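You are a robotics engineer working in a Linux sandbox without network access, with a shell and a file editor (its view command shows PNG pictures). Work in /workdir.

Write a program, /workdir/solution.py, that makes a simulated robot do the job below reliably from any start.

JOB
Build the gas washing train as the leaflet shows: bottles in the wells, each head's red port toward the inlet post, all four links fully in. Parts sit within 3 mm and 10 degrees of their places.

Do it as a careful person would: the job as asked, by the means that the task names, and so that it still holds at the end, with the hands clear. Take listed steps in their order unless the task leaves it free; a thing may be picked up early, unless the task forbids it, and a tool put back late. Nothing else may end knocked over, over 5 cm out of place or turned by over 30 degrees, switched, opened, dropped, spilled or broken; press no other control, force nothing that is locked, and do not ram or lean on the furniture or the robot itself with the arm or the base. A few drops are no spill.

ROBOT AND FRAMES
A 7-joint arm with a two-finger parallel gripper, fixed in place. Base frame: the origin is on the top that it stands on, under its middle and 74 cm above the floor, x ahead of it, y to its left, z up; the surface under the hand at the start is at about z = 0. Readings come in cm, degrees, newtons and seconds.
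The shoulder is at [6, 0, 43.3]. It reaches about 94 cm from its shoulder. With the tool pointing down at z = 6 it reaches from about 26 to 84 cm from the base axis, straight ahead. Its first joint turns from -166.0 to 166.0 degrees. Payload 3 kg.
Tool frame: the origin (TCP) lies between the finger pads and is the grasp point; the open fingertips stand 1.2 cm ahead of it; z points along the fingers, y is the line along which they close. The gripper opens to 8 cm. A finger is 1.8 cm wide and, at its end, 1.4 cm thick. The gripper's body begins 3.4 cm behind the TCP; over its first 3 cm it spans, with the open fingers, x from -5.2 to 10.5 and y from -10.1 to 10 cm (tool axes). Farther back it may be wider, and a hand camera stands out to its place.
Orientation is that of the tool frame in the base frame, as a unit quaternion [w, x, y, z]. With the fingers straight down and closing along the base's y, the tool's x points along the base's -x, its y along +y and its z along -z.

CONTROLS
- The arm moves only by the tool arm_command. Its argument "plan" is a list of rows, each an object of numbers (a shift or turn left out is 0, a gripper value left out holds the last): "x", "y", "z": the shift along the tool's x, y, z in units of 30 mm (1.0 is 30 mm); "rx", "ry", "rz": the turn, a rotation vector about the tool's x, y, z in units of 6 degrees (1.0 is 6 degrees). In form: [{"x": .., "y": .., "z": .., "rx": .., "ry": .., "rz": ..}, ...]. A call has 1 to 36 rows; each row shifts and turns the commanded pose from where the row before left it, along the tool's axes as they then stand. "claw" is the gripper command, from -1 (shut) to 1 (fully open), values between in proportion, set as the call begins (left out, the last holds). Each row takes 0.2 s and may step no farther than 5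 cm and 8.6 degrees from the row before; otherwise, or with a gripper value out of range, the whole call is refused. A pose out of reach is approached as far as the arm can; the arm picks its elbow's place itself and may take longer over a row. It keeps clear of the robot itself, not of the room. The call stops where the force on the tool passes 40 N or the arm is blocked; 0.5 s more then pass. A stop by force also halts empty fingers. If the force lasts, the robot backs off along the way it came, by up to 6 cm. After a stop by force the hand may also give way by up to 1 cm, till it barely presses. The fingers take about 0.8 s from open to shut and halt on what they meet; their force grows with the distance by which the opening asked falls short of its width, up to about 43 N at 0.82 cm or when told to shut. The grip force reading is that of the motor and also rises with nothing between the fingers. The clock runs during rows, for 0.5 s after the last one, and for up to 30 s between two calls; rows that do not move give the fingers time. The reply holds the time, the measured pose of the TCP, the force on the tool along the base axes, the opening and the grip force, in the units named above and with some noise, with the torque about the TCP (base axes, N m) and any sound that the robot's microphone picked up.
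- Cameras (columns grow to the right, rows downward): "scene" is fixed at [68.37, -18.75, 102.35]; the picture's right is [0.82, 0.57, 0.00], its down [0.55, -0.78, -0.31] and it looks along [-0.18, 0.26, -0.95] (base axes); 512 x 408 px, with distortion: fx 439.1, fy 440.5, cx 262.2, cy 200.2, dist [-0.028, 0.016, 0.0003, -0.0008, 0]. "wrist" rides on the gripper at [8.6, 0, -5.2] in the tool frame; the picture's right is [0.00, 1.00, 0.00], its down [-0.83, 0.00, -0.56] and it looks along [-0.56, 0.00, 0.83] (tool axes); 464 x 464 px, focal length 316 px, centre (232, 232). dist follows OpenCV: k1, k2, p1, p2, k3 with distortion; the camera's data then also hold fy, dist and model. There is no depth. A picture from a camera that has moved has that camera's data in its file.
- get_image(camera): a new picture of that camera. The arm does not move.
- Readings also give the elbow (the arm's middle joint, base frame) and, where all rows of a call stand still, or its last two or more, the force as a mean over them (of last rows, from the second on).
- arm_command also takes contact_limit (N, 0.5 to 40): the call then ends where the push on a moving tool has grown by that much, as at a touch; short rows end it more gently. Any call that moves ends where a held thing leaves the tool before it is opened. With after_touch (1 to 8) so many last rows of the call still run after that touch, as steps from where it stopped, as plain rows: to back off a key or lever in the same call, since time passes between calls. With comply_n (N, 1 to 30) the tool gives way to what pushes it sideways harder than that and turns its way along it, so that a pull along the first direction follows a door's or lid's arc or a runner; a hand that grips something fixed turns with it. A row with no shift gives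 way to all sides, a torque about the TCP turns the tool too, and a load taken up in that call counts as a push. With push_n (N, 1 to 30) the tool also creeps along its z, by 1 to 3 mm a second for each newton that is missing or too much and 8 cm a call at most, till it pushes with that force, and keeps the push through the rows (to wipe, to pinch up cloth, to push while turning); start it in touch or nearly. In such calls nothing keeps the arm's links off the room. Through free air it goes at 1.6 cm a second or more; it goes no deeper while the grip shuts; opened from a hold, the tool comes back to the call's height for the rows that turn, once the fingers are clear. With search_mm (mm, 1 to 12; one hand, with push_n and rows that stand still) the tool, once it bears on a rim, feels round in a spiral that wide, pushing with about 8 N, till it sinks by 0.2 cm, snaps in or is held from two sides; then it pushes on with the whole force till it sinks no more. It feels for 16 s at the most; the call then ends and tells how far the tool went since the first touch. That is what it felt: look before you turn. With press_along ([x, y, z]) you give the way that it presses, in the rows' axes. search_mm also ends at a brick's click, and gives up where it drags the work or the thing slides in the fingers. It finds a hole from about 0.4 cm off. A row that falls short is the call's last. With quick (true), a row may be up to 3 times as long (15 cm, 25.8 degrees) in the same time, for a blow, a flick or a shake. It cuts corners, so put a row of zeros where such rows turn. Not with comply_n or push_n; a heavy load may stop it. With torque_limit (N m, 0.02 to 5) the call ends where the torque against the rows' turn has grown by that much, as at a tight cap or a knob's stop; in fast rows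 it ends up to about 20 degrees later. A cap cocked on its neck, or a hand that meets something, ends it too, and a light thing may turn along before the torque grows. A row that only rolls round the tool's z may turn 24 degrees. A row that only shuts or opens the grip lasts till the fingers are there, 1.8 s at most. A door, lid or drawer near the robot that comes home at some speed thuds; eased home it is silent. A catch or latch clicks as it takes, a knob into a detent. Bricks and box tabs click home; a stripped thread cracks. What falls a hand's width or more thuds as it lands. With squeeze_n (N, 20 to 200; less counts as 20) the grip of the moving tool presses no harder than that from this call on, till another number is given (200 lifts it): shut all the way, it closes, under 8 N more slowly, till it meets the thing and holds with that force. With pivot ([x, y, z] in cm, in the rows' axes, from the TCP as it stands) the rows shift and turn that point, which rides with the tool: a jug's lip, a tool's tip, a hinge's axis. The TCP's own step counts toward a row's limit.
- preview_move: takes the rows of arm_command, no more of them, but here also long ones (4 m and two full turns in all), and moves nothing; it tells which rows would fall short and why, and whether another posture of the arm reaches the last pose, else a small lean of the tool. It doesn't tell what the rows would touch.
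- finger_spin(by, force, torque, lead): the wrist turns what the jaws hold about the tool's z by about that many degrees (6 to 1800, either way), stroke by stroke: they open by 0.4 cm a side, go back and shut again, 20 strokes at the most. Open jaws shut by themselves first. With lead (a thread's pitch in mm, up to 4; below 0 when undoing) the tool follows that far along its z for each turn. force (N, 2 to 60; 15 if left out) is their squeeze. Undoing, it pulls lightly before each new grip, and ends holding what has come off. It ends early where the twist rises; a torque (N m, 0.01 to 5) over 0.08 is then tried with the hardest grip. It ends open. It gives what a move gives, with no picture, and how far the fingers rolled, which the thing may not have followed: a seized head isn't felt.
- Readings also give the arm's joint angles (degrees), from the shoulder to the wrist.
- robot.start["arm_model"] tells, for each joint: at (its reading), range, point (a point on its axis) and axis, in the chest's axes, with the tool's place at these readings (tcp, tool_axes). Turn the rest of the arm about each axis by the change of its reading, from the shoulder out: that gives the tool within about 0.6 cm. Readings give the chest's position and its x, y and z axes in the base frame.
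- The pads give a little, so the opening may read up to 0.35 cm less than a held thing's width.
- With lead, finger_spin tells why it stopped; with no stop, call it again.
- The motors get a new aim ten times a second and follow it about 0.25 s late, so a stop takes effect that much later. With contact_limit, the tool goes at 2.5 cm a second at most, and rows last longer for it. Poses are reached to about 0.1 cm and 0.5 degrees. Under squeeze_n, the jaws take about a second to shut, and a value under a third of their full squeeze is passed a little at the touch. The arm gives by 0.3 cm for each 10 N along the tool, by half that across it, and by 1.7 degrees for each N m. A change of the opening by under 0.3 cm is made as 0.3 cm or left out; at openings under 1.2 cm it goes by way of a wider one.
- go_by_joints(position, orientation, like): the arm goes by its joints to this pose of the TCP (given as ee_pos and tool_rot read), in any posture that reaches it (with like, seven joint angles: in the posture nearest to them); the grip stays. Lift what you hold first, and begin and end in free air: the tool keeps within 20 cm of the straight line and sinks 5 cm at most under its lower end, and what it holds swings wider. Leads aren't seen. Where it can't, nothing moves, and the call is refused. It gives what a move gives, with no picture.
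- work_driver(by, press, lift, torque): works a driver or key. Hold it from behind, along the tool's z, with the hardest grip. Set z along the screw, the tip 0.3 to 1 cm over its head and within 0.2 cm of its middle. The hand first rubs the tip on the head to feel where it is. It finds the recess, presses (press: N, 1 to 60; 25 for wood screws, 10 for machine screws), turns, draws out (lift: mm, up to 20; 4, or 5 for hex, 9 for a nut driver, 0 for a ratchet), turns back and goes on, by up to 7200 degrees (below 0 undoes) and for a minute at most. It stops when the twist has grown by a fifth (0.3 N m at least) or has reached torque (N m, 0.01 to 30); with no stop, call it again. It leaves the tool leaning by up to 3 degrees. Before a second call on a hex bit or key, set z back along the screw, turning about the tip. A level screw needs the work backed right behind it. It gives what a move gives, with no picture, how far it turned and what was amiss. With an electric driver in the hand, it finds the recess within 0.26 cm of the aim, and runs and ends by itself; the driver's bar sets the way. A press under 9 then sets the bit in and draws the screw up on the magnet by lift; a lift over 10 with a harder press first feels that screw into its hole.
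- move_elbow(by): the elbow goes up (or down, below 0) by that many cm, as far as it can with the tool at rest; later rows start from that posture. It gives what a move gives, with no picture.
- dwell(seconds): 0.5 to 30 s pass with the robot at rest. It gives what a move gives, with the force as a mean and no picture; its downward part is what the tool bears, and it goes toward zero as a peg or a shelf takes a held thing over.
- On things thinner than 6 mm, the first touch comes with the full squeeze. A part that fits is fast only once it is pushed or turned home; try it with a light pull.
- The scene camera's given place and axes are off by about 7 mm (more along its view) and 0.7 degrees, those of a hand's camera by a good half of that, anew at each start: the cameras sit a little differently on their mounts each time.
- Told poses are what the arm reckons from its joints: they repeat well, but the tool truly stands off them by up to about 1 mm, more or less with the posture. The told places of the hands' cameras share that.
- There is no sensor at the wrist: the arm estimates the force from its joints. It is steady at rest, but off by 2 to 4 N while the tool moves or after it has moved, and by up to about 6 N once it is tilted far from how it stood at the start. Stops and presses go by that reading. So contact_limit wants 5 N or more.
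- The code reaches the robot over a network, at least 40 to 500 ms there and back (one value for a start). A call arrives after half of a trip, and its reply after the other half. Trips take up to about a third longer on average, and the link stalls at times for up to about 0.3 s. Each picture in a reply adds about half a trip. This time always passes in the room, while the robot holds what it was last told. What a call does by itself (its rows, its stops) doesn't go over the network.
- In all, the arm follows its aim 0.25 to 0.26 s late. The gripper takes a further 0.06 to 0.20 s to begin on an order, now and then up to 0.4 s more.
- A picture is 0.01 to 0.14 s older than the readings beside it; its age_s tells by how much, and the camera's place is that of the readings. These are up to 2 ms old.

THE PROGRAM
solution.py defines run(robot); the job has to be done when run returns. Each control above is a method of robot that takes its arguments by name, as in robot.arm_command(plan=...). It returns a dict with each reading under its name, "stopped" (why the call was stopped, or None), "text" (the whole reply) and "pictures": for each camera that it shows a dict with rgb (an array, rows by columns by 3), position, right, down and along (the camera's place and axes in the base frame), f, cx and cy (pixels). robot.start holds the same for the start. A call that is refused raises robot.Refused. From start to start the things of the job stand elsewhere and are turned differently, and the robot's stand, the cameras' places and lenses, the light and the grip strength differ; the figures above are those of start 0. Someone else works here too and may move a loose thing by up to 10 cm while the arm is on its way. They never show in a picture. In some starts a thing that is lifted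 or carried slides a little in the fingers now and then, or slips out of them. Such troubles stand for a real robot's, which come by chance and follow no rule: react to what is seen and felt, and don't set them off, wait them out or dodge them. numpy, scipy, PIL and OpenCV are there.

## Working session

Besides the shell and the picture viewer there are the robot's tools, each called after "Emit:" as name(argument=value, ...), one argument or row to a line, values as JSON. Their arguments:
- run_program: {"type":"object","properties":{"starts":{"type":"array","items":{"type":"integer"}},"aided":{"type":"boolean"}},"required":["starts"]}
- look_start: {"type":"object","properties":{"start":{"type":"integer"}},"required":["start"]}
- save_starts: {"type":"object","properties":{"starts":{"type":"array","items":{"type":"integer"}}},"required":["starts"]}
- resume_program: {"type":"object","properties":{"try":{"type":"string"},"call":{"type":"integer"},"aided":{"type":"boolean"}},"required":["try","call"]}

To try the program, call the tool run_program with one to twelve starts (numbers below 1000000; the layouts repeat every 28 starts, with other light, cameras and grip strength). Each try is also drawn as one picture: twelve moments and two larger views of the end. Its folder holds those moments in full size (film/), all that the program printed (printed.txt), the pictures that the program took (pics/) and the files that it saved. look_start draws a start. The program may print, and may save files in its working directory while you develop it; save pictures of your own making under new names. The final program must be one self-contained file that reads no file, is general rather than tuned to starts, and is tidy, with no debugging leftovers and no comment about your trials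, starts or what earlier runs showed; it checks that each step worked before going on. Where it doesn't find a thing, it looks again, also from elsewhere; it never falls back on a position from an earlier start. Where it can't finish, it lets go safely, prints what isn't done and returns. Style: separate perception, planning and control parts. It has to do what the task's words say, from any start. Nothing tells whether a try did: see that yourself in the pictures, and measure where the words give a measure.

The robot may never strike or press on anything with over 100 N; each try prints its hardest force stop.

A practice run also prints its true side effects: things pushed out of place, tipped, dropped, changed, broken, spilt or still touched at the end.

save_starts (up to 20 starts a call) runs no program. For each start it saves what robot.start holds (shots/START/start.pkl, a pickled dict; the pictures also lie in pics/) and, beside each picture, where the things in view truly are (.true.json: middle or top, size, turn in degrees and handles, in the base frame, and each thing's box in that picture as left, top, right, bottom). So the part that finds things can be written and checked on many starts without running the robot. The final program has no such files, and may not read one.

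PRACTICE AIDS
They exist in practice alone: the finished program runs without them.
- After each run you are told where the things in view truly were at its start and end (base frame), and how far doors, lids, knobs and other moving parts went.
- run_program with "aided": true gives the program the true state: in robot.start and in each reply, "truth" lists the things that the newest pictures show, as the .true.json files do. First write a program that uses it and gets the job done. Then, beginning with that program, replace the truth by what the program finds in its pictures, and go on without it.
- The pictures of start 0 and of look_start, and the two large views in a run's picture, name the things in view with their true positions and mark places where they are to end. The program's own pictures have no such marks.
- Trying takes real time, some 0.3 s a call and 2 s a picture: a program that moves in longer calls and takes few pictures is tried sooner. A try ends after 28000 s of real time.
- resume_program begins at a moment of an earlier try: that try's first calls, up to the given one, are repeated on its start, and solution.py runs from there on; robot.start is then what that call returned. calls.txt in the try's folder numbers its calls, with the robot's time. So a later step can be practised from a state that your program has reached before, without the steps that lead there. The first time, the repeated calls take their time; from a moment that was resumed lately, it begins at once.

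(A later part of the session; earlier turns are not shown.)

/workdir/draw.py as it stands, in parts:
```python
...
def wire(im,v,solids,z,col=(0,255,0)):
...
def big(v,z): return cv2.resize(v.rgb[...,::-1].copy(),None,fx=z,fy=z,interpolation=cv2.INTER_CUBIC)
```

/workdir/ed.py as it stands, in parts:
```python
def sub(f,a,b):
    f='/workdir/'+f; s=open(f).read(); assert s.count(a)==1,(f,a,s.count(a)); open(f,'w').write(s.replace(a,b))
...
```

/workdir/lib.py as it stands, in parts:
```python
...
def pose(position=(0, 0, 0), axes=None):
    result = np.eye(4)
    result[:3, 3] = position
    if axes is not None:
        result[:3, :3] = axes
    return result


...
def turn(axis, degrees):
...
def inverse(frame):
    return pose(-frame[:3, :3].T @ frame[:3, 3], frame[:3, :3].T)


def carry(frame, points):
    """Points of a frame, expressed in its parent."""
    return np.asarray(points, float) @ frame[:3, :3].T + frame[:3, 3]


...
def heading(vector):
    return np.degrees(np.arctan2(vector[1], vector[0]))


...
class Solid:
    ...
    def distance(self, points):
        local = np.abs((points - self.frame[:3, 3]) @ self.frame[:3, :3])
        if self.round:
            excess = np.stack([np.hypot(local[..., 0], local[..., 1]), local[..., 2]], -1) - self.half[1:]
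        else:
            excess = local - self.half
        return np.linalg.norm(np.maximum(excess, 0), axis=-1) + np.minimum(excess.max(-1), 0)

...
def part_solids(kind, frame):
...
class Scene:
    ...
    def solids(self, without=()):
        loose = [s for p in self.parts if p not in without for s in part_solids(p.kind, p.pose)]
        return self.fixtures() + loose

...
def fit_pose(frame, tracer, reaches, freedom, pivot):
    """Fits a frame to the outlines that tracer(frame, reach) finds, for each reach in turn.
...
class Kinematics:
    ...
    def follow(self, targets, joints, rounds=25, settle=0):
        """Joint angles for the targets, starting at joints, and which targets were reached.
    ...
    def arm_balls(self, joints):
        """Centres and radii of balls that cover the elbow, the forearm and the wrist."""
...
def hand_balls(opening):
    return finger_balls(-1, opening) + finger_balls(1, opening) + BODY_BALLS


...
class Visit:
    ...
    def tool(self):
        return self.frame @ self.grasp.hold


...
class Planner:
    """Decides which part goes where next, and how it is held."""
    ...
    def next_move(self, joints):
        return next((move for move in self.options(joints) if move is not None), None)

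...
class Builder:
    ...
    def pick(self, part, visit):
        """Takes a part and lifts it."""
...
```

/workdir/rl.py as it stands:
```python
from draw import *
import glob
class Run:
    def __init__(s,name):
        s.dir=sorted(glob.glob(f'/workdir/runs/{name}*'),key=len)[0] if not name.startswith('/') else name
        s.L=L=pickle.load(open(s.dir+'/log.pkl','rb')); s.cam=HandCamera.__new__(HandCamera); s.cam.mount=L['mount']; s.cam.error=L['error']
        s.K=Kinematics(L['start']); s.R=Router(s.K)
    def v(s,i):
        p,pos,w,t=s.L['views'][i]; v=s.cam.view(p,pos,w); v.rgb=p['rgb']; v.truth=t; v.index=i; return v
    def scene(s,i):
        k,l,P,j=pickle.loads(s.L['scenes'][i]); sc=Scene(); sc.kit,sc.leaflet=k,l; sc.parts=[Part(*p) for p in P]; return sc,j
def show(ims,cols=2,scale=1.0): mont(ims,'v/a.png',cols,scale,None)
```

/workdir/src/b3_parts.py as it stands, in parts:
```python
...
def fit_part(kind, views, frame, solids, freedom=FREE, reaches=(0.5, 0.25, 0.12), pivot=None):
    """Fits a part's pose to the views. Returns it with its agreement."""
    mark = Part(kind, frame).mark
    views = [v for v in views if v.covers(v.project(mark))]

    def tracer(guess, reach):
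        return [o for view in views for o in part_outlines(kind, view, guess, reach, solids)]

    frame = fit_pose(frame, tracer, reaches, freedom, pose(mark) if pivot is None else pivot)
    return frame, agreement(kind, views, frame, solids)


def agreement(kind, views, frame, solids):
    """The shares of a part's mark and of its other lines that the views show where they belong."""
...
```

```bash
cd /workdir; export OMP_NUM_THREADS=1; cat src/c2_world.py; sed -n 1,140p src/c4_grasp.py; grep -n "^18[0-3]" runs/026_start91/calls.txt | cut -c1-300
```

```text
def finger_balls(side, opening):
    """Clusters (centres, radius) of balls in the tool frame that cover a finger with a small margin."""
    here, inner = np.eye(4), side * opening / 2
    pad = box(here, span(0, 0.9), (inner, inner + side * 1.4), (-0.6, 1.2))
    knuckle = box(here, span(0, 1.0), (inner + side * 0.9, inner + side * 2.0), (-1.5, -0.9))
    root = box(here, span(0, 1.05), (inner + side * 0.9, inner + side * 2.6), (-3.4, -2.0))
    return [(pad.surface(0.6), 0.05), (np.r_[knuckle.surface(1.1), root.surface(1.1)], 0.15)]


def body_balls():
    """The same for the gripper's body, its camera and the wrist's flange."""
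    here, clusters = np.eye(4), []
    for y in (-6.35, 0, 6.35):
        clusters += [(box(here, span(0, 1.3), span(y, 3.15), (-5.5, -4.1)).surface(1.3), 0.95),
                     (box(here, span(0, 1.5), span(y, 2.75), (-9.5, -7.3)).surface(1.9), 1.5)]
    camera = shift(9.35, 0, -6.45) @ turn("y", -34)
    return clusters + [(box(camera, span(0, 1.3), span(0, 1.3), span(0, 1.15)).surface(1.3), 0.25),
                       (np.linspace((3.5, 0, -8.8), (7.5, 0, -7.2), 4), 0.9),
                       (box(here, (-5.05, -3.0), span(0, 1.5), (-7.0, -4.3)).surface(1.0), 0.25),
                       (box(here, (-5.05, -3.0), span(0, 1.5), (-8.1, -7.6)).surface(0.55), 0.25),
                       (box(here, span(0, 1.8), span(0, 8.0), (-12.6, -12.5)).surface(2.0), 2.2),
                       (np.linspace((0, 0, -14), (0, 0, -26), 5), 5.2)]


BODY_BALLS, FINGER_BALLS = body_balls(), {side: finger_balls(side, 0) for side in (-1, 1)}


def hand_balls(opening):
    return finger_balls(-1, opening) + finger_balls(1, opening) + BODY_BALLS


def load_balls(kind, in_hand):
    """A cluster of balls in the tool frame that covers a part held at the pose in_hand."""
    return [(np.concatenate([solid.surface(0.9) for solid in part_solids(kind, in_hand)]), 0.1)]


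def tool_clearance(solids, tools, clusters, enough=3.0, hopeless=-0.3):
    """For each tool pose the least distance of the balls from the solids, exact between `hopeless` and `enough`."""
    tools = np.asarray(tools).reshape(-1, 4, 4)
    spins, places = tools[:, :3, :3].transpose(0, 2, 1), tools[:, None, :3, 3]
    middles = np.array([centres.mean(0) for centres, _ in clusters])
    reaches = np.array([np.linalg.norm(centres - centres.mean(0), axis=1).max() + r for centres, r in clusters])
    middles, result = middles @ spins + places, np.zeros(len(tools)) + enough
    for solid in solids:
        bounds = solid.distance(middles) - reaches
        for index in np.flatnonzero((bounds < result[:, None]).any(0)):
            near = np.flatnonzero((bounds[:, index] < result) & (result > hopeless))
            centres, radius = clusters[index]
            result[near] = np.minimum(result[near], solid.distance(centres @ spins[near] + places[near]).min(1) - radius)
    return result


def hand_clearance(solids, tools, openings, enough, hopeless):
    """The same for the empty hand, with an opening for each pose."""
    for side, balls in FINGER_BALLS.items():
        slid = moved(tools, side * openings[:, None] / 2 * tools[:, :3, 1])
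        enough = tool_clearance(solids, slid, balls, enough, hopeless)
    return tool_clearance(solids, tools, BODY_BALLS, enough, hopeless)


STRAIGHT = {"bottle": 4.5, "head": 8.0, "link": 3.5}  # how far a part is lifted or lowered in a straight line
MIDDLE = {"bottle": BOTTLE_HEIGHT / 2, "head": -HEAD_LENGTH / 3, "link": 2.3}  # along a part's z axis
FLOOR = box(np.eye(4), (-50, 50), (-50, 50), (-50, 0), floor=True)
BLOCKED = 50.0  # costs from here on stand for what can't be done


@dataclass(eq=False)
class Grasp:
    """A way to hold a part: the tool's pose in the part's frame, and the gap between the pads, shut and open."""
    hold: np.ndarray
    width: float
    opening: float
    exact: bool = True  # the part stays as it is while the fingers shut


@dataclass
class Visit:
    """The hand's way to a part at `frame`: from the posture `joints` down in straight lines."""
    grasp: Grasp
    frame: np.ndarray
    cost: float
    slant: float = 0.0  # of the way's last stretch
    joints: np.ndarray = None

    @property
    def tool(self):
        return self.frame @ self.grasp.hold


def pad_reach(lean):
    """How far the pads reach beyond the TCP, along a direction that far off the tool's z axis."""
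    return 1.2 * abs(np.cos(np.radians(lean))) + 0.9 * abs(np.sin(np.radians(lean)))


def bottle_holds(upright):
    if upright:
        return 2 * BOTTLE_RADIUS, [(shift(z=z) @ turn("y", lean), cost + abs(lean) / 15)
                                   for z, cost in ((7.2, 0), (7.9, 0.4)) for lean in (0, -15, 15, -30, 30)]
    return 2 * BOTTLE_RADIUS, [(shift(z=z) @ turn("y", lean) @ shift(z=0.3) @ turn("z", flip), cost)
                               for z, cost in ((6.6, 0.4), (7.4, 0.6)) for lean in (38, 42, 46, 50, 58, 64)
                               for flip in (0, 180)]


def head_holds(upright):
    return 2 * HEAD_RADIUS, [(shift(z=pad_reach(lean) + 0.3 - HEAD_HEIGHT) @ turn("z", yaw) @ turn("y", lean),
                              abs(lean) / 12) for yaw in range(0, 360, 20) for lean in (0, -12, 12, -24, 24)]


def link_holds(upright):
    """By the flat faces of its grip; a lying one across both legs, leaning, so that it can be stood up."""
    if upright:
        return 2 * GRIP_HALF[1], [(shift(z=GRIP_Z) @ turn("y", lean) @ shift(z=rise), abs(lean) / 15 + rise)
                                  for lean in (0, -15, 15, -30, 30) for rise in (0, 1.1)]
    return 2 * (LEG_X + LEG_RADIUS), [
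        (shift(0, depth - pad_reach(90 - lean), 3.0) @ turn("x", lean) @ turn("z", flip), cost + (lean > 45))
        for lean in (38, 40, 50, 54, 58, 61) for depth, cost in ((0.5, 0), (0.35, 0.8)) for flip in (-90, 90)]


PROPER_HOLDS = {"bottle": bottle_holds, "head": head_holds, "link": link_holds}


def alike(kind, frame):
    """The poses in which a part looks the same as in this one."""
    step = {"bottle": 15, "link": 180, "head": 360}[kind]
    return [frame @ turn("z", yaw) for yaw in range(0, 360, step)]


def rest_poses(kind, upright):
    """How a part can stand or lie on something level, round the origin."""
    if upright:
        return [np.eye(4)]
    if kind == "link":
        return [shift(z=GRIP_HALF[1]) @ turn("x", side) @ shift(z=-MIDDLE[kind]) for side in (90, -90)]
    return [shift(z=BOTTLE_RADIUS if kind == "bottle" else HEAD_RADIUS) @ turn("y", -90) @ shift(z=-MIDDLE[kind])]


def centre_of(kind, frame):
    return carry(frame, MIDDLE[kind] * UP)


def rolled_level(kind, frame, hold):
    """A round part's poses in which the fingers close along the frame's y axis; a link can't roll."""
    return [frame] if kind == "link" else [frame @ turn("z", side - heading(hold[:3, 1])) for side in (90, -90)]


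def tilted_rest(kind, pick):
    """The pose round the origin in which a part, tilted as it is taken, or else a finger, meets the floor."""
    frame = turn("z", -heading(pick.frame[:3, 2])) @ pose(axes=pick.frame[:3, :3]) @ shift(z=-MIDDLE[kind])
    balls = loaded_hand(kind, pick.grasp) + hand_balls(pick.grasp.width)
    return lifted(frame, 0.05 - tool_clearance([FLOOR], frame @ pick.grasp.hold, balls, 10, -10)[0])


def loaded_hand(kind, grasp):
    return hand_balls(grasp.opening) + load_balls(kind, inverse(grasp.hold))


@functools.lru_cache(maxsize=None)
def proper_grasps(kind, upright):
    """The grasps, with their costs, that let a part be seated, or stood up if it lies."""
    width, holds = PROPER_HOLDS[kind](upright)
    visits = [Visit(Grasp(hold @ FINGERS_DOWN, width, width + 1.1), np.eye(4), cost) for hold, cost in holds]
    standing = [visit.grasp for visit in (visits if upright else rated(visits, [FLOOR]))]
    return [(visit.grasp, visit.cost) for visit in visits if visit.grasp in standing]


def proper_picks(part):
    if not (part.upright or part.kind == "bottle" or part.kind == "link" and part.level):
        return []
    grasps = proper_grasps(part.kind, part.upright)
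    return [Visit(grasp, frame, cost) for frame in alike(part.kind, part.pose) for grasp, cost in grasps]


def crowding(solids, tools, widths, openings, slants, hopeless=-0.01):
    """What it costs to bring the open hand down to each tool pose and to shut it there."""
    floors, others = [s for s in solids if s.floor], [s for s in solids if not s.floor]
    lack = np.maximum(tools[:, 2, 2] + 0.35, 0) + np.maximum(np.abs(tools[:, 2, 1]) - 0.55, 0)
    for gaps in (openings, widths):
        lack += 0.04 - hand_clearance(floors, tools, gaps, np.where(lack > -hopeless, hopeless, 0.04), hopeless)
    room = np.where(lack > -hopeless, hopeless, 1.2)
    for rise in (0, 0.7, 1.4, BEND, 3, 4.5, 6.5, 9):
        live = room > hopeless
        if live.any():
            poses = withdrawn(tools[live], rise, slants[live])
            room[live] = hand_clearance(others, poses, openings[live], room[live], hopeless)
    lean = 1.5 * (1 + tools[:, 2, 2]) + 4 * np.abs(tools[:, 2, 1])
    return 2 * (1.2 - np.maximum(room, 0)) ** 2 + lean + penalty(lack + np.maximum(0.12 - room, 0))


def apart_from(solids, kind, frame):
    """Those of the solids that are near a part without touching it."""
    body = load_balls(kind, np.eye(4))
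    return [solid for solid in solids if not solid.floor and 0.4 < tool_clearance([solid], frame, body, 9.0)[0] < 9]


def headroom(solids, kind, frames, tools, slants):
    """The room that a part has on its way up, if it is held at each frame and tool pose."""
    body, in_hand = load_balls(kind, np.eye(4)), np.linalg.inv(tools) @ frames
    return np.min([tool_clearance(solids, withdrawn(tools, rise, slants) @ in_hand, body, 1.0, -3)
180:180 399.9 s arm_command
181:181 402.4 s arm_command
182:182 405.2 s arm_command
183:183 407.0 s arm_command
```

```bash
cd /workdir; export OMP_NUM_THREADS=1; cat t20.py; sed -n 140,300p src/c4_grasp.py; cat src/c1_kin.py
```

```text
from rl import *
import sys,time
for a in sys.argv[1:]:
    n,k=a.split(':'); r=Run(n); sc,q=r.scene(int(k)); P=Planner(r.R,sc); t0=time.time(); m=P.next_move(q)
    if m is None: print(a,'none',time.time()-t0); continue
    g=m.pick.grasp; d=lambda p:'%s t%.0f'%((inverse(sc.kit)@p)[:3,3].round(1),angle_between(p[:3,2],UP))
    print(a,m.part.kind,d(m.part.pose),d(m.place.frame),'exact' if g.exact else 'pinch','w%.1f'%g.width,'lean %.0f/%.0f'%tuple(angle_between(v.tool[:3,2],-UP) for v in (m.pick,m.place)),'c %.1f %.1f'%(m.pick.cost,m.place.cost),m.pick.joints.round(),m.place.joints.round(),'%.0fs'%(time.time()-t0),flush=True)
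    return np.min([tool_clearance(solids, withdrawn(tools, rise, slants) @ in_hand, body, 1.0, -3)
                   for rise in (BEND, 3.5, 5, 7, 9)], axis=0)


def penalty(lack):
    return np.where(lack > 1e-6, BLOCKED * (1 + lack), 0.0)


def rated(visits, solids):
    """Those of the visits that have room, with the crowding added to their costs; the cheapest first."""
    if not visits:
        return []
    columns = zip(*((v.tool, v.grasp.width, v.grasp.opening, v.slant) for v in visits))
    costs = crowding(solids, *map(np.array, columns)) + [visit.cost for visit in visits]
    return [replace(visits[i], cost=costs[i]) for i in np.argsort(costs, kind="stable") if costs[i] < BLOCKED]


@dataclass
class Handle:
    """A stretch of a part that the pads can pinch: across `axis`, or from any side if it is round."""
    middle: tuple
    half: tuple
    axis: int
    round: bool
    width: float
    askew: float  # by how many degrees the fingers may be off; the part then turns as they shut
    cost: float = 0.0


HANDLES = {
    "bottle": [Handle((0, 0, BOTTLE_HEIGHT / 2), (0, 0, 4.0), 2, True, 2 * BOTTLE_RADIUS, 25)],
    "head": [Handle((0, 0, -HEAD_HEIGHT / 2), (0, 0, 0.7), 2, True, 2 * HEAD_RADIUS, 12),
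             Handle((-PORT_OFFSET, 0, -6.5), (0, 0, 2.2), 2, True, 2 * TUBE_RADIUS, 35, 1.0)],
    "link": [Handle((0, 0, 1.9), (0, 0, 0.9), 0, False, 2 * (LEG_X + LEG_RADIUS), 12),
             Handle((0, 0, GRIP_Z), (0.5, 0, 0.5), 1, False, 2 * GRIP_HALF[1], 35),
             Handle((0, 0, GRIP_Z), (0.5, 0.3, 0), 2, False, 2 * GRIP_HALF[2], 25),
             Handle((-LEG_X, 0, 1.4), (0, 0, 1.0), 2, True, 2 * LEG_RADIUS, 55, 1.0),
             Handle((LEG_X, 0, 1.4), (0, 0, 1.0), 2, True, 2 * LEG_RADIUS, 55, 1.0)]}


class PinchSearch:
    """Seeks any way to pinch a part by a handle, for one that has to be put elsewhere first.

    A pinch is a row of numbers from -1 to 1: the hand's three angles, the spot on the handle, the spot
    on the pads, how far the fingers drag the part as they shut, their opening and the slant of the way.
    """

    def __init__(self, kinematics, part, handle, solids):
        self.kinematics, self.part, self.handle, self.solids = kinematics, part, handle, solids
        self.overhead = [s for s in apart_from(solids, part.kind, part.pose) if s.frame[2, 3] > BLOCK_TOP]
        self.rows, self.costs = np.empty((0, 11)), np.empty(0)

    def shape(self, rows):
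        """For each row the tool's pose, the part's pose when pinched, the opening, the slant, a cost and a lack."""
        part, handle = self.part, self.handle
        angles = rows[:, :3] * [200, 25, 65] + [0, 0, 180]
        tools = np.tile(np.eye(4), (len(rows), 1, 1))
        tools[:, :3, :3] = Rotation.from_euler("ZXY", angles, degrees=True).as_matrix()
        spots = carry(part.pose, handle.middle + rows[:, 3:6] * handle.half)
        drags, closing, axis = 2.5 * rows[:, 8] ** 3, tools[:, :3, 1], part.pose[:3, handle.axis]
        on_pad = np.c_[0.7 * rows[:, 6], drags, 0.5 + 0.55 * rows[:, 7]]
        tools[:, :3, 3] = spots - np.einsum("nij,nj->ni", tools[:, :3, :3], on_pad)
        along = np.outer(closing @ axis, axis)
        across = unit(closing - along if handle.round else along)
        askew = np.arccos(np.clip((across * closing).sum(1), -1, 1))
        swing = Rotation.from_rotvec(unit(np.cross(across, closing)) * askew[:, None]).as_matrix()
        frames = np.tile(part.pose, (len(rows), 1, 1))
        frames[:, :3, :3] = swing @ part.pose[:3, :3]
        frames[:, :3, 3] = spots - drags[:, None] * closing + np.einsum("nij,nj->ni", swing, part.pose[:3, 3] - spots)
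        openings = np.minimum(handle.width + 2 * np.abs(drags) + 2.5 + 1.5 * rows[:, 9], 7.9)
        slants = 1.5 * np.maximum(rows[:, 10], 0)
        overlap = np.minimum(0.9 - np.abs(on_pad[:, 0]), 1.2 - on_pad[:, 2])
        excess = np.degrees(askew) / handle.askew
        shallow = 2 * np.maximum(0.8 - overlap, 0) + 6 * np.maximum(0.45 - overlap, 0)
        costs = 0.7 + handle.cost + 1.5 * excess ** 2 + np.abs(drags) + slants + shallow
        return tools, frames, openings, slants, costs, 2 * np.maximum(excess - 1, 0)

    def rate(self, rows):
        tools, frames, openings, slants, costs, lack = self.shape(rows)
        spare = np.minimum(*(self.kinematics.spare_reach(withdrawn(tools, rise, slants)) for rise in (0, BEND)))
        lack += np.maximum(0.27 - spare, 0) + np.maximum(0.85 - self.kinematics.wrist_room(self.solids, tools), 0)
        live = lack < 2
        tools, openings, slants, widths = tools[live], openings[live], slants[live], np.full(live.sum(), self.handle.width)
        own, body = np.full(len(tools), 0.6), part_solids(self.part.kind, self.part.pose)
        for rise in (0, 0.5, 1, 1.5, BEND, 3, 4.5, 6):
            own = hand_clearance(body, withdrawn(tools, rise, slants), openings, own, -1)
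        holds = np.linalg.inv(frames[live]) @ tools
        shut = hand_clearance(part_solids(self.part.kind, np.eye(4)), holds, widths + 0.4, 0.05, -1)
        above = headroom(self.overhead, self.part.kind, frames[live], tools, slants)
        lack[live] += np.maximum(0.25 - own, 0) + 0.05 - shut + np.maximum(0.35 - above, 0)
        tight = np.full(len(rows), 10 * BLOCKED)
        tight[live] = crowding(self.solids, tools, widths, openings, slants, -3) + 4 * (0.6 - own) + 2 * (1 - above)
        lack += np.maximum(tight / BLOCKED - 1, 0)
        costs[live] += self.laying_costs(holds, widths, openings)
        return costs + 0.7 * np.clip(2 - spare, 0, 2) + np.minimum(tight, 5) + penalty(lack)

    def laying_costs(self, holds, widths, openings):
        """How awkward it is to put the part to rest with each hold."""
        kind, costs = self.part.kind, []
        for rest in rest_poses(kind, self.part.upright):
            for poses in zip(*(rolled_level(kind, rest, hold) for hold in holds)):
                cost = crowding([FLOOR], np.array(poses) @ holds, widths, openings, np.zeros(len(holds)), -2)
                costs.append(np.where(cost < BLOCKED, np.minimum(cost / 2, 1.5), 1 + cost / BLOCKED))
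        return np.min(costs, axis=0) if costs else 0.0

    def add(self, rows):
        rows = np.clip(rows, -1, 1)
        self.rows, self.costs = np.r_[self.rows, rows], np.r_[self.costs, self.rate(rows)]

    def breed(self, random):
        """Seeks widely, then varies the best pinches less and less."""
        self.add(random.uniform(-1, 1, (1500, 11)))
        for spread in (0.4, 0.28, 0.2, 0.14, 0.1, 0.06):
            kin = self.varied(12, 0.15)
            rows = self.rows[kin + kin[:4] + kin[:2]].repeat(16, axis=0)
            steps = random.normal(0, spread, rows.shape) * np.r_[0.2, 1, 0.5, np.ones(8)]
            self.add(rows + steps * (random.random(rows.shape) < 0.6))

    def polish(self, random):
        """Varies the best pinches by their own differences, which run along a narrow gap."""
        for _ in range(25):
            best = self.rows[np.argsort(self.costs)[:60]]
            first, second, third = best[random.integers(0, [[15], [60], [60]], (3, 120))]
            self.add(first + random.uniform(0.3, 1.4, (120, 1)) * (second - third) + random.normal(0, 0.01, first.shape))

    def varied(self, count, apart):
        """The indices of the cheapest rows whose hand angles differ."""
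        chosen, angles, costs = [], self.rows[:, :3] * [2, 0.25, 0.65], self.costs.copy()
        for _ in range(count):
            chosen.append(costs.argmin())
            costs[np.linalg.norm(angles - angles[chosen[-1]], axis=1) < apart] = np.inf
        return chosen

    def picks(self):
        chosen = self.varied(16, 0.08)
        return [Visit(Grasp(inverse(frame) @ tool, self.handle.width, opening, exact=False), frame, cost, slant)
                for tool, frame, opening, slant, _, _, cost in zip(*self.shape(self.rows[chosen]), self.costs[chosen])
                if cost < BLOCKED]


def pinches(kinematics, part, solids, random):
    """Rated pinches for a part. The search goes on for longer where it is tight."""
    searches, best = [PinchSearch(kinematics, part, handle, solids) for handle in HANDLES[part.kind]], np.inf
    for attempt in range(5):
        for search in searches:
            if search.costs.min(initial=np.inf) <= best + 1.3 * BLOCKED:
                search.breed(random)
        leader = min(searches, key=lambda search: search.costs.min())
        if not 4.5 < leader.costs.min() < 3 * BLOCKED:
            break
        leader.polish(random)
        best = leader.costs.min()
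        if attempt and best < BLOCKED:
            break
    return sorted((visit for search in searches for visit in search.picks()), key=lambda visit: visit.cost)
# ======================================================================================
# Planning: kinematics, collisions, paths, viewpoints and grasps
# ======================================================================================

ARM_LENGTH, WRIST_OFFSET, WRIST_TO_TCP = 71.9, 8.8, 21.0
# Balls round the forearm, which curves to one side: how far behind the wrist, how far aside, and the radius.
FOREARM = ((0, 0, 5.9), (0, 4, 5.3), (0, 8.2, 6.2), (8, 8.5, 6.0), (15, 5, 6.2), (21, 1, 6.3), (28, 0, 6.8), (35, 0, 7.5))
FINGERS_DOWN = turn("y", 180)
CAMERA_IN_TOOL = pose((8.6, 0, -5.2), np.c_[[0, 1, 0], unit([-0.826, 0, -0.5636]), unit([-0.5636, 0, 0.826])])


class Kinematics:
    """Forward and inverse kinematics for batches of poses, from the robot's own arm model."""

    def __init__(self, start):
        model = start["arm_model"]
        chest = pose(start["chest position"], np.array(start["chest axes"]).T)
        self.zero = np.array(model["at"], float)
        self.low, self.high = np.array(model["range"], float).T
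        self.low[3] = max(self.low[3], 26.0)  # the elbow is not to pass its stretched position
        self.points = carry(chest, model["point"])
        self.axes = unit(np.array(model["axis"]) @ chest[:3, :3].T)
        self.tool = chest @ pose(model["tcp"], Rotation.from_matrix(np.array(model["tool_axes"]).T).as_matrix())
        self.shoulder = self.points[0]
        self.cross = np.array([np.cross(np.eye(3), axis) for axis in self.axes])

    def forward(self, joints):
        """Tool poses, and a point and the direction of each joint's axis."""
        angles = np.radians(np.atleast_2d(joints) - self.zero)
        count = len(angles)
        spin, place = np.tile(np.eye(3), (count, 1, 1)), np.zeros((count, 3))
        points, axes = np.empty((count, 7, 3)), np.empty((count, 7, 3))
        for i, k in enumerate(self.cross):
            points[:, i], axes[:, i] = spin @ self.points[i] + place, spin @ self.axes[i]
            angle = angles[:, i, None, None]
            spin = spin @ (np.eye(3) + np.sin(angle) * k + (1 - np.cos(angle)) * (k @ k))
            place = points[:, i] - spin @ self.points[i]
        tools = np.tile(np.eye(4), (count, 1, 1))
        tools[:, :3, :3] = spin @ self.tool[:3, :3]
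        tools[:, :3, 3] = spin @ self.tool[:3, 3] + place
        return tools, points, axes

    def follow(self, targets, joints, rounds=25, settle=0):
        """Joint angles for the targets, starting at joints, and which targets were reached.

        During the first `settle` rounds the posture also drifts to where it is least strained.
        """
        joints = np.array(joints, float)
        for step in range(rounds + 1):
            tools, points, axes = self.forward(joints)
            spin = Rotation.from_matrix(targets[:, :3, :3] @ tools[:, :3, :3].transpose(0, 2, 1)).as_rotvec()
            error = np.c_[targets[:, :3, 3] - tools[:, :3, 3], 30 * spin]
            size = np.linalg.norm(error, axis=1)
            if step == rounds or (step >= settle and size.max() < 0.02):
                break
            lever = np.cross(axes, tools[:, None, :3, 3] - points)
            jacobian = np.concatenate([lever, 30 * axes], 2).transpose(0, 2, 1)
            drift = -0.1 * np.clip(self.strain_slope(joints), -1.5, 1.5) * (step < settle)
            error -= (jacobian @ drift[..., None])[..., 0]
            damping = (0.3 + 0.8 * size)[:, None, None] * np.eye(6)
            push = np.linalg.solve(jacobian @ jacobian.transpose(0, 2, 1) + damping, error[..., None])
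            change = (jacobian.transpose(0, 2, 1) @ push)[..., 0] + drift
            change *= np.minimum(1, 0.4 / (np.abs(change).max(1, keepdims=True) + 1e-9))
            joints = np.clip(joints + np.degrees(change), self.low + 3, self.high - 3)
        return joints, size < 0.1

    def strain_terms(self, joints):
        near_limit = np.maximum(0, 1 - np.minimum(joints - self.low, self.high - joints) / 25) ** 2
        far = (joints / 100) ** 2
        return near_limit + far * [0, 0, 1.0, 0, 0.3, 0, 0] + far ** 2 * [0.3, 0, 3.0, 0, 0, 0, 0]

    def strain_slope(self, joints):
        return (self.strain_terms(joints + 0.5) - self.strain_terms(joints - 0.5)) * 57.3

    def strain(self, joints):
        return self.strain_terms(joints).sum(-1)

    def wrists(self, tools):
        """For each tool pose, the place of the wrist that is nearest to the shoulder, and the wrist's axis."""
        along = tools[:, :3, 2]
        back = self.shoulder - tools[:, :3, 3]
        sideways = unit(back - (back * along).sum(1, keepdims=True) * along)
        return tools[:, :3, 3] - WRIST_TO_TCP * along + WRIST_OFFSET * sideways, np.cross(along, sideways)

    def spare_reach(self, tools):
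        """How much farther the wrist could get from the shoulder than each tool pose needs."""
        return ARM_LENGTH - np.linalg.norm(self.wrists(tools)[0] - self.shoulder, axis=1)

    def wrist_room(self, solids, tools):
        """For each tool pose, roughly the distance of the wrist from the solids."""
        wrists, axes = self.wrists(tools)
        return np.min([solid.distance(wrists + aside * axes) - radius
                       for solid in solids for back, aside, radius in FOREARM if back == 0], axis=0)

    def seeds(self, targets, swivel, twist, lap):
        """First guesses for the targets, with the elbow swivelled and the forearm twisted so far."""
        bearing = np.degrees(np.arctan2(*(targets[:, :2, 3] - self.shoulder[:2]).T[::-1]))
        joints = np.tile([0.0, 25.0, swivel, 120.0, twist, 30.0, 0.0], (len(targets), 1))
        joints[:, 0] = bearing - 0.7 * swivel
        tools = self.forward(joints)[0]
        across = np.einsum("nij,ni->nj", tools[:, :3, :2], targets[:, :3, 0])
        sense = np.sign(self.axes[6] @ self.tool[:3, 2])
        middle = (self.low[6] + self.high[6]) / 2 + lap
        roll = (sense * np.degrees(np.arctan2(across[:, 1], across[:, 0])) - middle + 180) % 360 - 180 + middle
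        joints[:, 6] = roll
        return np.clip(joints, self.low + 5, self.high - 5)

    def postures(self, targets, thorough=True):
        """For each target a list of postures that reach it, the least strained first."""
        targets = np.asarray(targets)
        result = [[] for _ in targets]
        usual = [(0, 0), (0, 75), (0, -75)]
        unusual = [(side * swivel, twist) for side in (-1, 1) for swivel in (35, 75) for twist in (-130, -60, 60, 130)]
        for bends in (usual, unusual) if thorough else (usual,):
            wanted = [i for i, found in enumerate(result) if not found]
            if not wanted:
                break
            seeds = [self.seeds(targets[wanted], *bend, lap) for bend in bends for lap in (-45, 45)]
            joints, reached = self.follow(np.tile(targets[wanted], (len(seeds), 1, 1)), np.concatenate(seeds), 50, 26)
            joints, reached = joints.reshape(len(seeds), -1, 7), reached.reshape(len(seeds), -1)
            for column, i in enumerate(wanted):
                for q in sorted(joints[reached[:, column], column], key=self.strain):
                    if all(np.abs(q - other).max() > 25 for other in result[i]):
                        result[i].append(q)
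        return result

    def arm_balls(self, joints):
        """Centres and radii of balls that cover the elbow, the forearm and the wrist."""
        _, points, axes = self.forward(joints)
        elbow = [points[:, 3] + side * 5.5 * axes[:, 3] for side in (-1, 1)]
        forearm = [points[:, 5] - back * axes[:, 4] + aside * axes[:, 5] for back, aside, _ in FOREARM]
        return np.stack(elbow + forearm, 1), np.r_[7.8, 7.8, np.array(FOREARM)[:, 2]]
```

```bash
cd /workdir; export OMP_NUM_THREADS=1; cat > t49.py <<'E'
from rl import *
import sys,time
np.set_printoptions(precision=2,suppress=True)
r=Run('026_start91'); sc,q=r.scene(6); P=Planner(r.R,sc); m=P.next_move(q)
g=m.pick.grasp; T=m.pick.tool
print('tool',T[:3,3],'z',T[:3,2],'x',T[:3,0],'joints',m.pick.joints.round())
v=r.v(54); print('v54 tool',v.tool[:3,3],v.tool[:3,2],v.tool[:3,0])
T=v.tool.copy(); T[:3,3]=[24.92,-25.92,3.18]
j,ok=r.K.follow(T[None],m.pick.joints[None]); print(j.round(),ok)
c,rad=r.K.arm_balls(j)
for i,s in enumerate(sc.solids()):
    h=[(s.distance(carry(T,cc))-rr).min() for cc,rr in hand_balls(4.33)]; a=(s.distance(c[0])-rad)
    if min(h)<2 or a.min()<3: print(i,(inverse(sc.kit)@s.frame)[:3,3],s.half,np.array(h),'arm',a.min().round(2),a.argmin())
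im=big(v,1.5); wire(im,v,part_solids('bottle',m.part.pose),1.5); show([im,big(r.v(53),1.5)],2)
E
python3 t49.py; ls runs/026_start91/ runs/026_start91/film
```

```text
tool [ 24.86 -25.85   2.83] z [ 0.53  0.52 -0.67] x [0.48 0.47 0.74] joints [-62.  23.  -8. 149.  61.  55.   8.]
v54 tool [ 24.92 -25.9    6.34] [ 0.49  0.56 -0.67] [0.52 0.42 0.74]
[[-62.  41.  -6. 138.  66.  52.   5.]] [ True]
10 [  0.   0. -25.] [200. 200.  25.] [ 1.84  3.14  1.35  2.52  4.26  5.73  3.72  5.19  3.18  4.65 12.61 10.73  1.92  4.12  7.29  7.3 ] arm 17.17 4
11 [-0. -3.  0.] [31.  14.5  1. ] [ 0.84  2.14  0.35  1.52  3.33  5.54  2.82  5.11  2.32  4.7  11.61  9.78  3.12  6.42  9.14  8.43] arm 16.98 4
44 [-13.57 -18.84   1.17] [0.3 0.3 1.8] [11.81 12.56  6.19  4.86 12.14 12.93  6.07  7.37  1.57  3.58 13.46 12.44  8.32  9.39  7.44 10.25] arm 16.21 4
49 [-23.64 -11.06   2.62] [1.6 1.6 4.3] [0.47 1.35 0.56 1.43 2.67 5.12 1.77 4.43 2.72 5.16 8.54 7.22 3.98 6.68 8.88 7.38] arm 15.24 2
runs/026_start91/:
calls.txt
dev.txt
film
film.png
log.pkl
pics
printed.txt
solution.py

runs/026_start91/film:
00_0s.png
01_29s.png
02_63s.png
03_108s.png
04_159s.png
05_229s.png
06_292s.png
07_412s.png
08_577s.png
09_750s.png
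10_837s.png
11_944s.png
```

View /workdir/v/a.png

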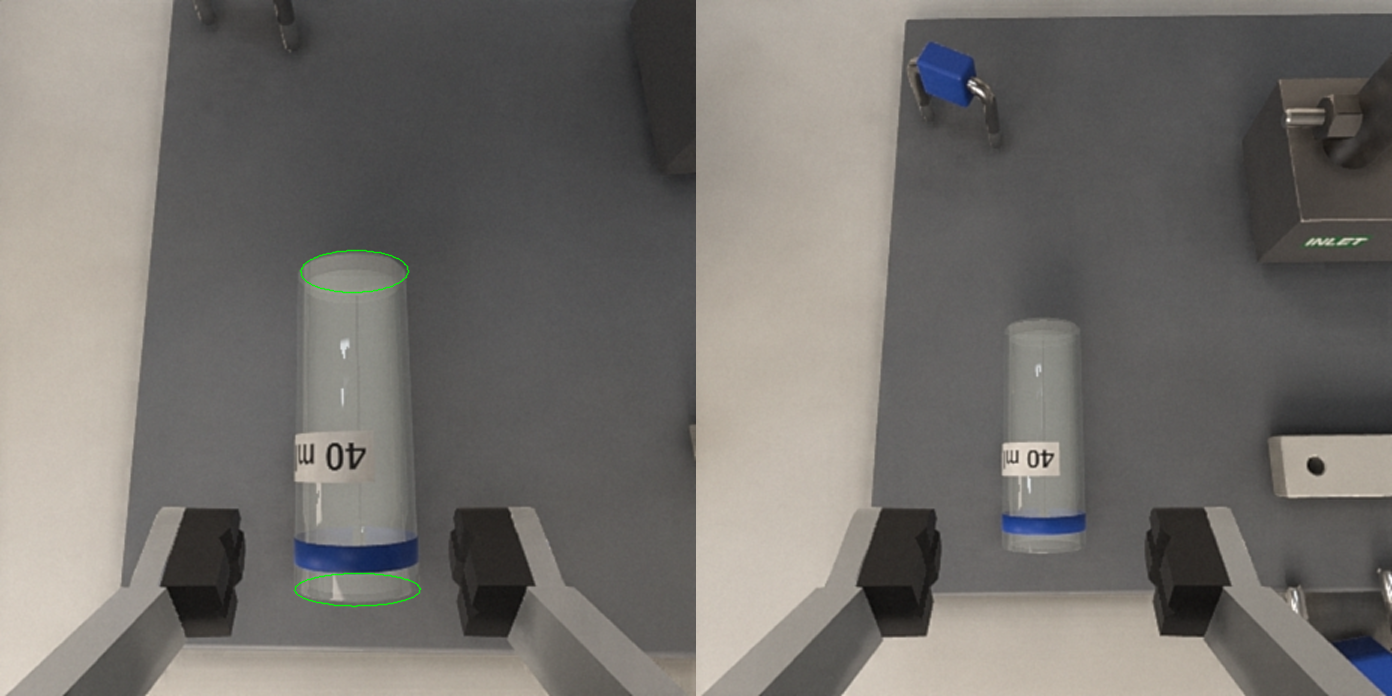

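```bash
cd /workdir; export OMP_NUM_THREADS=1; python3 - <<'E'
from ed import *
sub('src/b3_parts.py','''    frame = fit_pose(frame, tracer, reaches, freedom, pose(mark) if pivot is None else pivot)
    return frame, agreement(kind, views, frame, solids)
''','''    fitted = fit_pose(frame, tracer, reaches, freedom, pose(mark) if pivot is None else pivot)
    if kind == "bottle":  # pictures don't tell how it is turned about its axis, so that stays as it was
        fitted = fitted @ turn("z", heading(frame[:3, 0] @ fitted[:3, :3]))
    return fitted, agreement(kind, views, fitted, solids)
''')
E
python3 build.py; cat src/c5_plan.py src/c3_path.py
```

```text
@dataclass
class Move:
    part: Part
    pick: Visit
    place: Visit
    seats: bool

    @property
    def cost(self):
        return self.pick.cost + self.place.cost


class Planner:
    """Decides which part goes where next, and how it is held."""

    def __init__(self, router, scene):
        self.router, self.kinematics, self.scene = router, router.kinematics, scene
        self.random, self.later_efforts = np.random.default_rng(0), {}

    def way_out(self, kind, visit, postures, solids):
        """For the postures that can leave a visit upward: the posture at the top, and the strain on the way."""
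        grasp, tool = visit.grasp, visit.tool
        if headroom(apart_from(solids, kind, visit.frame), kind, visit.frame, tool, visit.slant)[0] < 0.2:
            return []
        balls = loaded_hand(kind, grasp)
        low = withdrawn(tool, STRAIGHT[kind], visit.slant)
        column = np.array([lifted(low, rise) for rise in np.arange(2, 22 - STRAIGHT[kind])])
        for drift in (0, 8) if np.linalg.norm(tool[:2, 3]) < 50 else (0, -7):
            tops = moved(column, drift * outward(tool))
            clear = tool_clearance(over_loose_parts(solids), tops, balls) > 1.3
            stations = [low, (low + tops[clear.argmax()]) / 2, tops[clear.argmax()]]
            if not clear.any() or (drift and tool_clearance(solids, stations, balls).min() < 0.6):
                continue
            path = [np.array(postures)]
            good = self.router.arm_clearance(solids, path[0]) > 0.5
            for station in stations:
                joints, reached = self.kinematics.follow(np.tile(station, (len(good), 1, 1)), path[-1])
                good &= reached & (np.abs(joints - path[-1]).max(1) < 25)
                good &= self.router.arm_clearance(solids, joints) > 0.5
                path.append(joints)
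            if good.any():
                return list(zip(path[-1][good], self.kinematics.strain(np.array(path)).max(0)[good] + abs(drift) / 20))
        return []

    def reachable(self, kind, visits, solids, joints, most=96):
        """Those of the rated visits that the arm can make, with their postures; the best first among each dozen."""
        spare = self.kinematics.spare_reach(np.array([visit.tool for visit in visits]).reshape(-1, 4, 4))
        visits = list(itertools.compress(visits, spare > 0.1))[:most]
        for first in range(0, len(visits), 12):
            batch = visits[first:first + 12]
            found = [replace(visit, joints=top, cost=visit.cost + strain + np.abs(top - joints).max() / 300)
                     for visit, postures in zip(batch, self.kinematics.postures([visit.tool for visit in batch]))
                     if postures for top, strain in self.way_out(kind, visit, postures, solids)]
            yield from sorted(found, key=lambda visit: visit.cost)

    def picks(self, part, solids, proper):
        """The rated ways to take a part: the proper ones, or else any pinches."""
        if proper:
            return rated(proper_picks(part), solids)
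        return pinches(self.kinematics, part, solids + [under_rack(self.scene.kit)], self.random)

    def pick_cost(self, part, solids, proper):
        visits = self.reachable(part.kind, self.picks(part, solids, proper), solids, self.kinematics.zero, 36)
        return next((visit.cost for visit in visits), BLOCKED)

    def place(self, part, pick, goals, joints):
        """The best visit that takes a part, held as after the visit `pick`, to one of the goals (frame, cost), or None."""
        solids, grasp = self.scene.solids(without=[part]), pick.grasp
        if not grasp.exact:
            tilted = lifted(tilted_rest(part.kind, pick), self.scene.kit[2, 3] + BOARD_TOP)
            hanging = [(shift(*centre_of(part.kind, frame)[:2]) @ turn("z", heading(frame[:3, 2])) @ tilted, cost + 2.5)
                       for frame, cost in goals if not part.upright]
            goals = hanging + [(rolled, cost) for frame, cost in goals
                               for rolled in rolled_level(part.kind, frame, grasp.hold)]
        visits = self.reachable(part.kind, rated([Visit(grasp, *goal) for goal in goals], solids), solids, joints)
        balls = loaded_hand(part.kind, grasp)
        return next((v for v in itertools.islice(visits, 4) if self.router.has_route(solids, joints, v.joints, balls)), None)

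    def transfer(self, part, goals, joints, proper=True, seats=False):
        """The cheapest move of a part to one of the goals, or None."""
        solids, best, tried = self.scene.solids(without=[part]), None, []
        for pick in self.reachable(part.kind, self.picks(part, solids, proper), solids, joints, 180) if goals else ():
            if len(tried) > 20 or best and (len(tried) > 7 or pick.cost + 1 > best.cost - min(c for _, c in goals)):
                break
            if pick.grasp in tried or not self.router.has_route(solids, joints, pick.joints, hand_balls(pick.grasp.opening)):
                continue
            tried.append(pick.grasp)
            place = self.place(part, pick, goals, pick.joints)
            if place is not None and (best is None or pick.cost + place.cost < best.cost):
                best = Move(part, pick, place, seats)
        return best

    def seating(self, part, joints):
        """The move of a part into the train, or None."""
        if part.kind == "link" and not part.upright:
            return None
        loose, body = self.scene.loose_solids(without=[part]), load_balls(part.kind, np.eye(4))
        seats = [self.scene.seat(part.kind, index) for index in self.scene.open_seats(part.kind)]
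        seats = [s for s in seats if tool_clearance(loose, [lifted(s, rise) for rise in (0, 2, 4)], body).min() > 0.2]
        seats = seats if part.kind == "bottle" else seats[-1:]
        return self.transfer(part, [(goal, 0.0) for s in seats for goal in alike(part.kind, s)], joints, seats=True)

    def spare_places(self, part, upright):
        """The poses on the board or in the rack where a part may wait, with their costs."""
        scene, kind = self.scene, part.kind
        if kind == "head" and upright:
            others = [head.mark for head in scene.of_kind("head") if head is not part]
            return [(site @ turn("z", yaw), 0.0) for site in scene.head_sites()[:4] for yaw in range(0, 360, 30)
                    if all(np.linalg.norm(site[:3, 3] - other) > 2 for other in others)]
        xs, ys = (-27.5, -24.5, -21.5, -18, -12, -6, 0, 6, 12, 17), (-14.5, -11, -7.5, -3, 2, 6, 9)
        spots = frames_around(scene.kit @ shift(z=BOARD_TOP), xs, ys, range(0, 360, 30))
        frames = np.concatenate([spots @ rest for rest in rest_poses(kind, upright)])
        body = load_balls(kind, np.eye(4))
        outline = carry(inverse(scene.kit), body[0][0] @ frames[:, :3, :3].transpose(0, 2, 1) + frames[:, None, :3, 3])
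        on_board = (np.abs(outline[..., :2] - BOARD_MIDDLE) < np.subtract(BOARD_HALF, 0.6)).all((1, 2))
        room = tool_clearance([s for s in scene.fixtures() if not s.floor], frames, body, 4.0)
        apart = tool_clearance(scene.loose_solids(without=[part]), frames, body, 8.0)
        costs = (4 - room) / 4 + (8 - apart) / 4 + np.linalg.norm(frames[:, :3, 3] - part.mark, axis=1) / 60
        free = on_board & (room > 1.2) & (apart > 3)
        return list(zip(frames[free], costs[free]))

    def later_solids(self, part):
        """What will be in the way when it is a part's turn."""
        if part.kind != "link":
            return self.scene.solids(without=[part])
        others = self.scene.of_kind("bottle") + self.scene.of_kind("head") + [part]
        return self.scene.solids(without=others) + self.scene.finished_train()

    def waiting_places(self, part, upright):
        """The spare places from which a part can be taken properly when it is its turn, with that cost added."""
        places = self.spare_places(part, upright)
        if part.kind == "head" or not places:
            return places
        grasps, solids = [g for g, cost in proper_grasps(part.kind, upright) if cost < 0.5], self.later_solids(part)
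        holds = [turn("z", yaw) @ grasp.hold for grasp in grasps for yaw in (0, 180)]
        tools = (np.array([frame for frame, _ in places])[:, None] @ holds).reshape(-1, 4, 4)
        costs = crowding(solids, tools, *np.outer([grasps[0].width, grasps[0].opening, 0], np.ones(len(tools))))
        best = costs.reshape(len(places), -1).argsort(1)[:, :2] + len(holds) * np.arange(len(places))[:, None]
        best, onward = best[costs[best] < BLOCKED], np.full(len(places), BLOCKED)
        np.minimum.at(onward, best // len(holds), costs[best] + self.lifting_strain(tools[best], solids))
        return [(frame, cost + more) for (frame, cost), more in zip(places, onward)
                if more < 4 and np.linalg.norm(centre_of(part.kind, frame) - centre_of(part.kind, part.pose)) > 2]

    def lifting_strain(self, tools, solids):
        """For each tool pose, roughly the strain of the arm on a straight way up from there."""
        found = [(index, q) for index, postures in enumerate(self.kinematics.postures(tools, thorough=False))
                 for q in postures]
        result, strain = np.full(len(tools), BLOCKED), np.zeros(len(found))
        if found:
            owners, joints = map(np.array, zip(*found))
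            for rise in (0, 6, 12, 18):
                joints, reached = self.kinematics.follow(lifted(tools[owners], rise), joints, 12)
                good = reached & (self.router.arm_clearance(solids, joints) > 1.5)
                strain = np.maximum(strain, np.where(good, self.kinematics.strain(joints), BLOCKED))
            np.minimum.at(result, owners, strain)
        return result

    def refuge(self, part, pick, joints):
        """The visit to a place where a part that is held can be put for now, or None."""
        for upright in (True, False) if pick.grasp.exact else (part.upright,):
            visit = self.place(part, pick, self.spare_places(part, upright), joints)
            if visit is not None:
                return visit
        return None

    def escape(self, tool, joints, balls, held):
        """Tool poses that lead up from a pose until the hand is above all loose parts."""
        others, path = [solid for solid in self.scene.solids(without=[held]) if not solid.floor], []
        low = over_loose_parts([solid for solid in others if solid.frame[2, 3] < TRAIN_TOP + 5])
        while tool_clearance(low, tool, balls)[0] < 1.3 and tool[2, 3] < 30 and len(path) < 12:
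            steps = np.array([withdrawn(tool, height, slant) for height, slant in ((2, 0), (2, 0.5), (1, 1.3), (2, -0.8))])
            postures, reached = self.kinematics.follow(steps, np.tile(joints, (len(steps), 1)))
            if not reached.any():
                break
            choice = np.where(reached, tool_clearance(others, steps, balls, 0.3), -np.inf).argmax()
            tool, joints = steps[choice], postures[choice]
            path.append(tool)
        return path

    def effort(self, part, solids):
        """What it costs to get a part out from among the solids."""
        cost = self.pick_cost(part, solids, True)
        return cost if cost < 3.5 else min(cost, 2.5 + self.pick_cost(part, solids, False))

    def would_be_shut_in(self, link):
        """Whether a link is better moved now, before the train is in the way."""
        if min(solid.distance(link.mark) for solid in self.scene.finished_train()) > 13:
            return False
        if (link, link.moves) not in self.later_efforts:
            self.later_efforts[link, link.moves] = self.effort(link, self.later_solids(link))
        later = self.later_efforts[link, link.moves]
        return later > 3.5 and later > 1.0 + self.effort(link, self.scene.solids(without=[link]))

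    def preparations(self, part, joints):
        """Moves that make a part easier to seat: stood up at a spare place, or put there as it is."""
        if proper_picks(part):
            yield self.transfer(part, self.waiting_places(part, True), joints)
        yield self.transfer(part, self.waiting_places(part, part.upright), joints, proper=False)

    def options(self, joints):
        """The moves to try, the most useful first; None for each that isn't possible."""
        scene = self.scene
        stage = next(kind for kind in STAGES if scene.open_seats(kind))
        loose = sorted((part for part in scene.parts if not part.seated and part.moves < 6),
                       key=lambda p: (p.moves > 2, p.upright == (p.kind == "bottle"),
                                      abs(carry(inverse(scene.kit), p.mark)[1])))
        due = [part for part in loose if part.kind == stage]
        for link in loose:
            if link.kind == "link" != stage and self.would_be_shut_in(link):
                yield from self.preparations(link, joints)
        for part in due:
            yield self.seating(part, joints)
            if stage == "bottle" and not part.upright:
                yield from self.preparations(part, joints)
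        moves = [next(filter(None, self.preparations(part, joints)), None) for part in due
                 if not (part.kind == "head" and part.upright)]
        yield from sorted(filter(None, moves), key=lambda move: move.cost + move.part.moves / 2)
        spots = [part.mark for part in due] + [scene.seat(stage, index)[:3, 3] for index in scene.open_seats(stage)]
        for part in loose:
            if part.kind not in (stage, "head") and np.linalg.norm((spots - part.mark)[:, :2], axis=1).min() < 9:
                yield from self.preparations(part, joints)

    def next_move(self, joints):
        return next((move for move in self.options(joints) if move is not None), None)


BEND = 2.0  # the height from which the hand's way up from a part is vertical


def outward(tools):
    """The level direction away from the robot."""
    return unit(tools[..., :3, 3] * [1, 1, 0])


def lifted(tools, height):
    return moved(tools, height * UP)


def withdrawn(tools, height, slant):
    """Poses that much higher, on a way that slants outward up to its bend while the hand leans back to stay in reach."""
    if not np.any(slant):
        return lifted(tools, height)
    aside = outward(tools) * (np.asarray(slant) * min(height, BEND))[..., None]
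    result = moved(tools, height * UP + aside)
    result[..., :3, :3] = Rotation.from_rotvec(3 * np.cross(aside, UP), degrees=True).as_matrix() @ result[..., :3, :3]
    return result


def over_loose_parts(solids):
    """The solids, and a layer as high as a standing bottle: one may have been put anywhere."""
    return solids + [box(np.eye(4), (-200, 200), (-200, 200), (-10, BOARD_TOP + BOTTLE_HEIGHT - 0.6))]


class Router:
    """Finds clear postures and paths for the hand, with whatever it holds."""

    def __init__(self, kinematics):
        self.kinematics = kinematics
        self.shunned = []  # postures that the arm could not get to

    def is_shunned(self, joints):
        return any(np.abs(joints - other).max() < 20 for other in self.shunned)

    def arm_clearance(self, solids, joints):
        centres, radii = self.kinematics.arm_balls(joints)
        return np.min([(solid.distance(centres) - radii).min(1) for solid in solids], axis=0)

    def is_clear(self, solids, stops, balls):
        """Whether swings through the postures keep a margin; it may be narrower near an end that is in a tight spot."""
        joints = np.concatenate([np.linspace(a, b, int(np.abs(b - a).max() / 1.5) + 3) for a, b in zip(stops, stops[1:])])
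        travel = np.r_[0, np.abs(np.diff(joints, axis=0)).max(1).cumsum()]

        def keeps(room, margin, slack, gain):
            ramp = np.minimum(room[0] + gain * travel, room[-1] + gain * (travel[-1] - travel)) - slack
            return bool((room >= np.minimum(margin, ramp)).all())

        return (keeps(self.arm_clearance(solids, joints), 0.6, 0.8, 0.03)
                and keeps(tool_clearance(solids, self.kinematics.forward(joints)[0], balls), 1.6, 0.15, 0.06))

    def raised(self, joints, height, share=0.0):
        """A posture with the tool turned as before, at least that high, and by a share nearer to easy reach."""
        tool = self.kinematics.forward(joints)[0][0]
        for pull in share * (np.linalg.norm(tool[:2, 3]) - 52) + np.array([0, 4, -6, 10, -14]):
            target = moved(tool, UP * max(height - tool[2, 3], 3) - pull * outward(tool))
            result, reached = self.kinematics.follow(target[None], joints[None], 40)
            if reached[0]:
                return result[0]
        return joints

    def detours(self, first, last):
        yield [last]
        for height, share in ((20, 0), (28, 0), (28, 0.7), (38, 0), (38, 1), (48, 0.5)):
            start, end = self.raised(first, height, share), self.raised(last, height, share)
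            yield from ([start, last], [end, last], [start, end, last])
        start, end, random = self.raised(first, 34, 0.8), self.raised(last, 34, 0.8), np.random.default_rng(0)
        for spread in np.linspace(0, 1, 16):
            hub = (start + end) / 2 * [1, 0, 0, 0, spread, 0, 1] + [0, -5, 0, 132, 0, 53, 0]
            hub += spread * random.uniform(-1, 1, 7) * [40, 12, 20, 12, 40, 40, 60]
            yield [start, np.clip(hub, self.kinematics.low + 8, self.kinematics.high - 8), end, last]

    def routes(self, solids, first, last, balls):
        """Lists of postures to swing through on a clear way from first to last, the simplest first."""
        solids = over_loose_parts(solids)
        for stops in self.detours(first, last):
            if self.is_clear(solids, [first] + stops, balls):
                yield stops

    def has_route(self, solids, first, last, balls):
        return not self.is_shunned(last) and any(self.routes(solids, first, last, balls))

    def viewpoints(self, solids, joints, balls, sights, facings):
        """Postures for those of the sights (eye, target, cost) that are clear and in reach, the best first."""
        tools = np.array([camera_tool(eye, target, facing) for eye, target, _ in sights for facing in facings])
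        costs = np.repeat([cost for _, _, cost in sights], len(facings)) + (1 + tools[:, 2, 2])
        clear = np.flatnonzero(tool_clearance(over_loose_parts(solids), tools, balls) > 1.7)
        clear = clear[np.argsort(costs[clear])]
        for first in range(0, len(clear), 36):
            batch = clear[first:first + 36]
            options = [(costs[index] + self.kinematics.strain(q) + np.abs(q - joints).max() / 150, q)
                       for index, postures in zip(batch, self.kinematics.postures(tools[batch], thorough=False))
                       for q in postures]
            options.sort(key=lambda option: option[0])
            yield from (q for _, q in options if self.arm_clearance(solids, q)[0] > 0.6 and not self.is_shunned(q))


def camera_tool(eye, target, facing):
    """The tool pose that puts the hand's camera at eye, aimed at target, the fingers toward `facing`."""
    along = unit(np.subtract(target, eye))
    right = unit(np.cross(turn("z", facing)[:3, 0] + 0.3 * UP, along))
    return pose(eye, np.c_[right, np.cross(along, right), along]) @ inverse(CAMERA_IN_TOOL)
```

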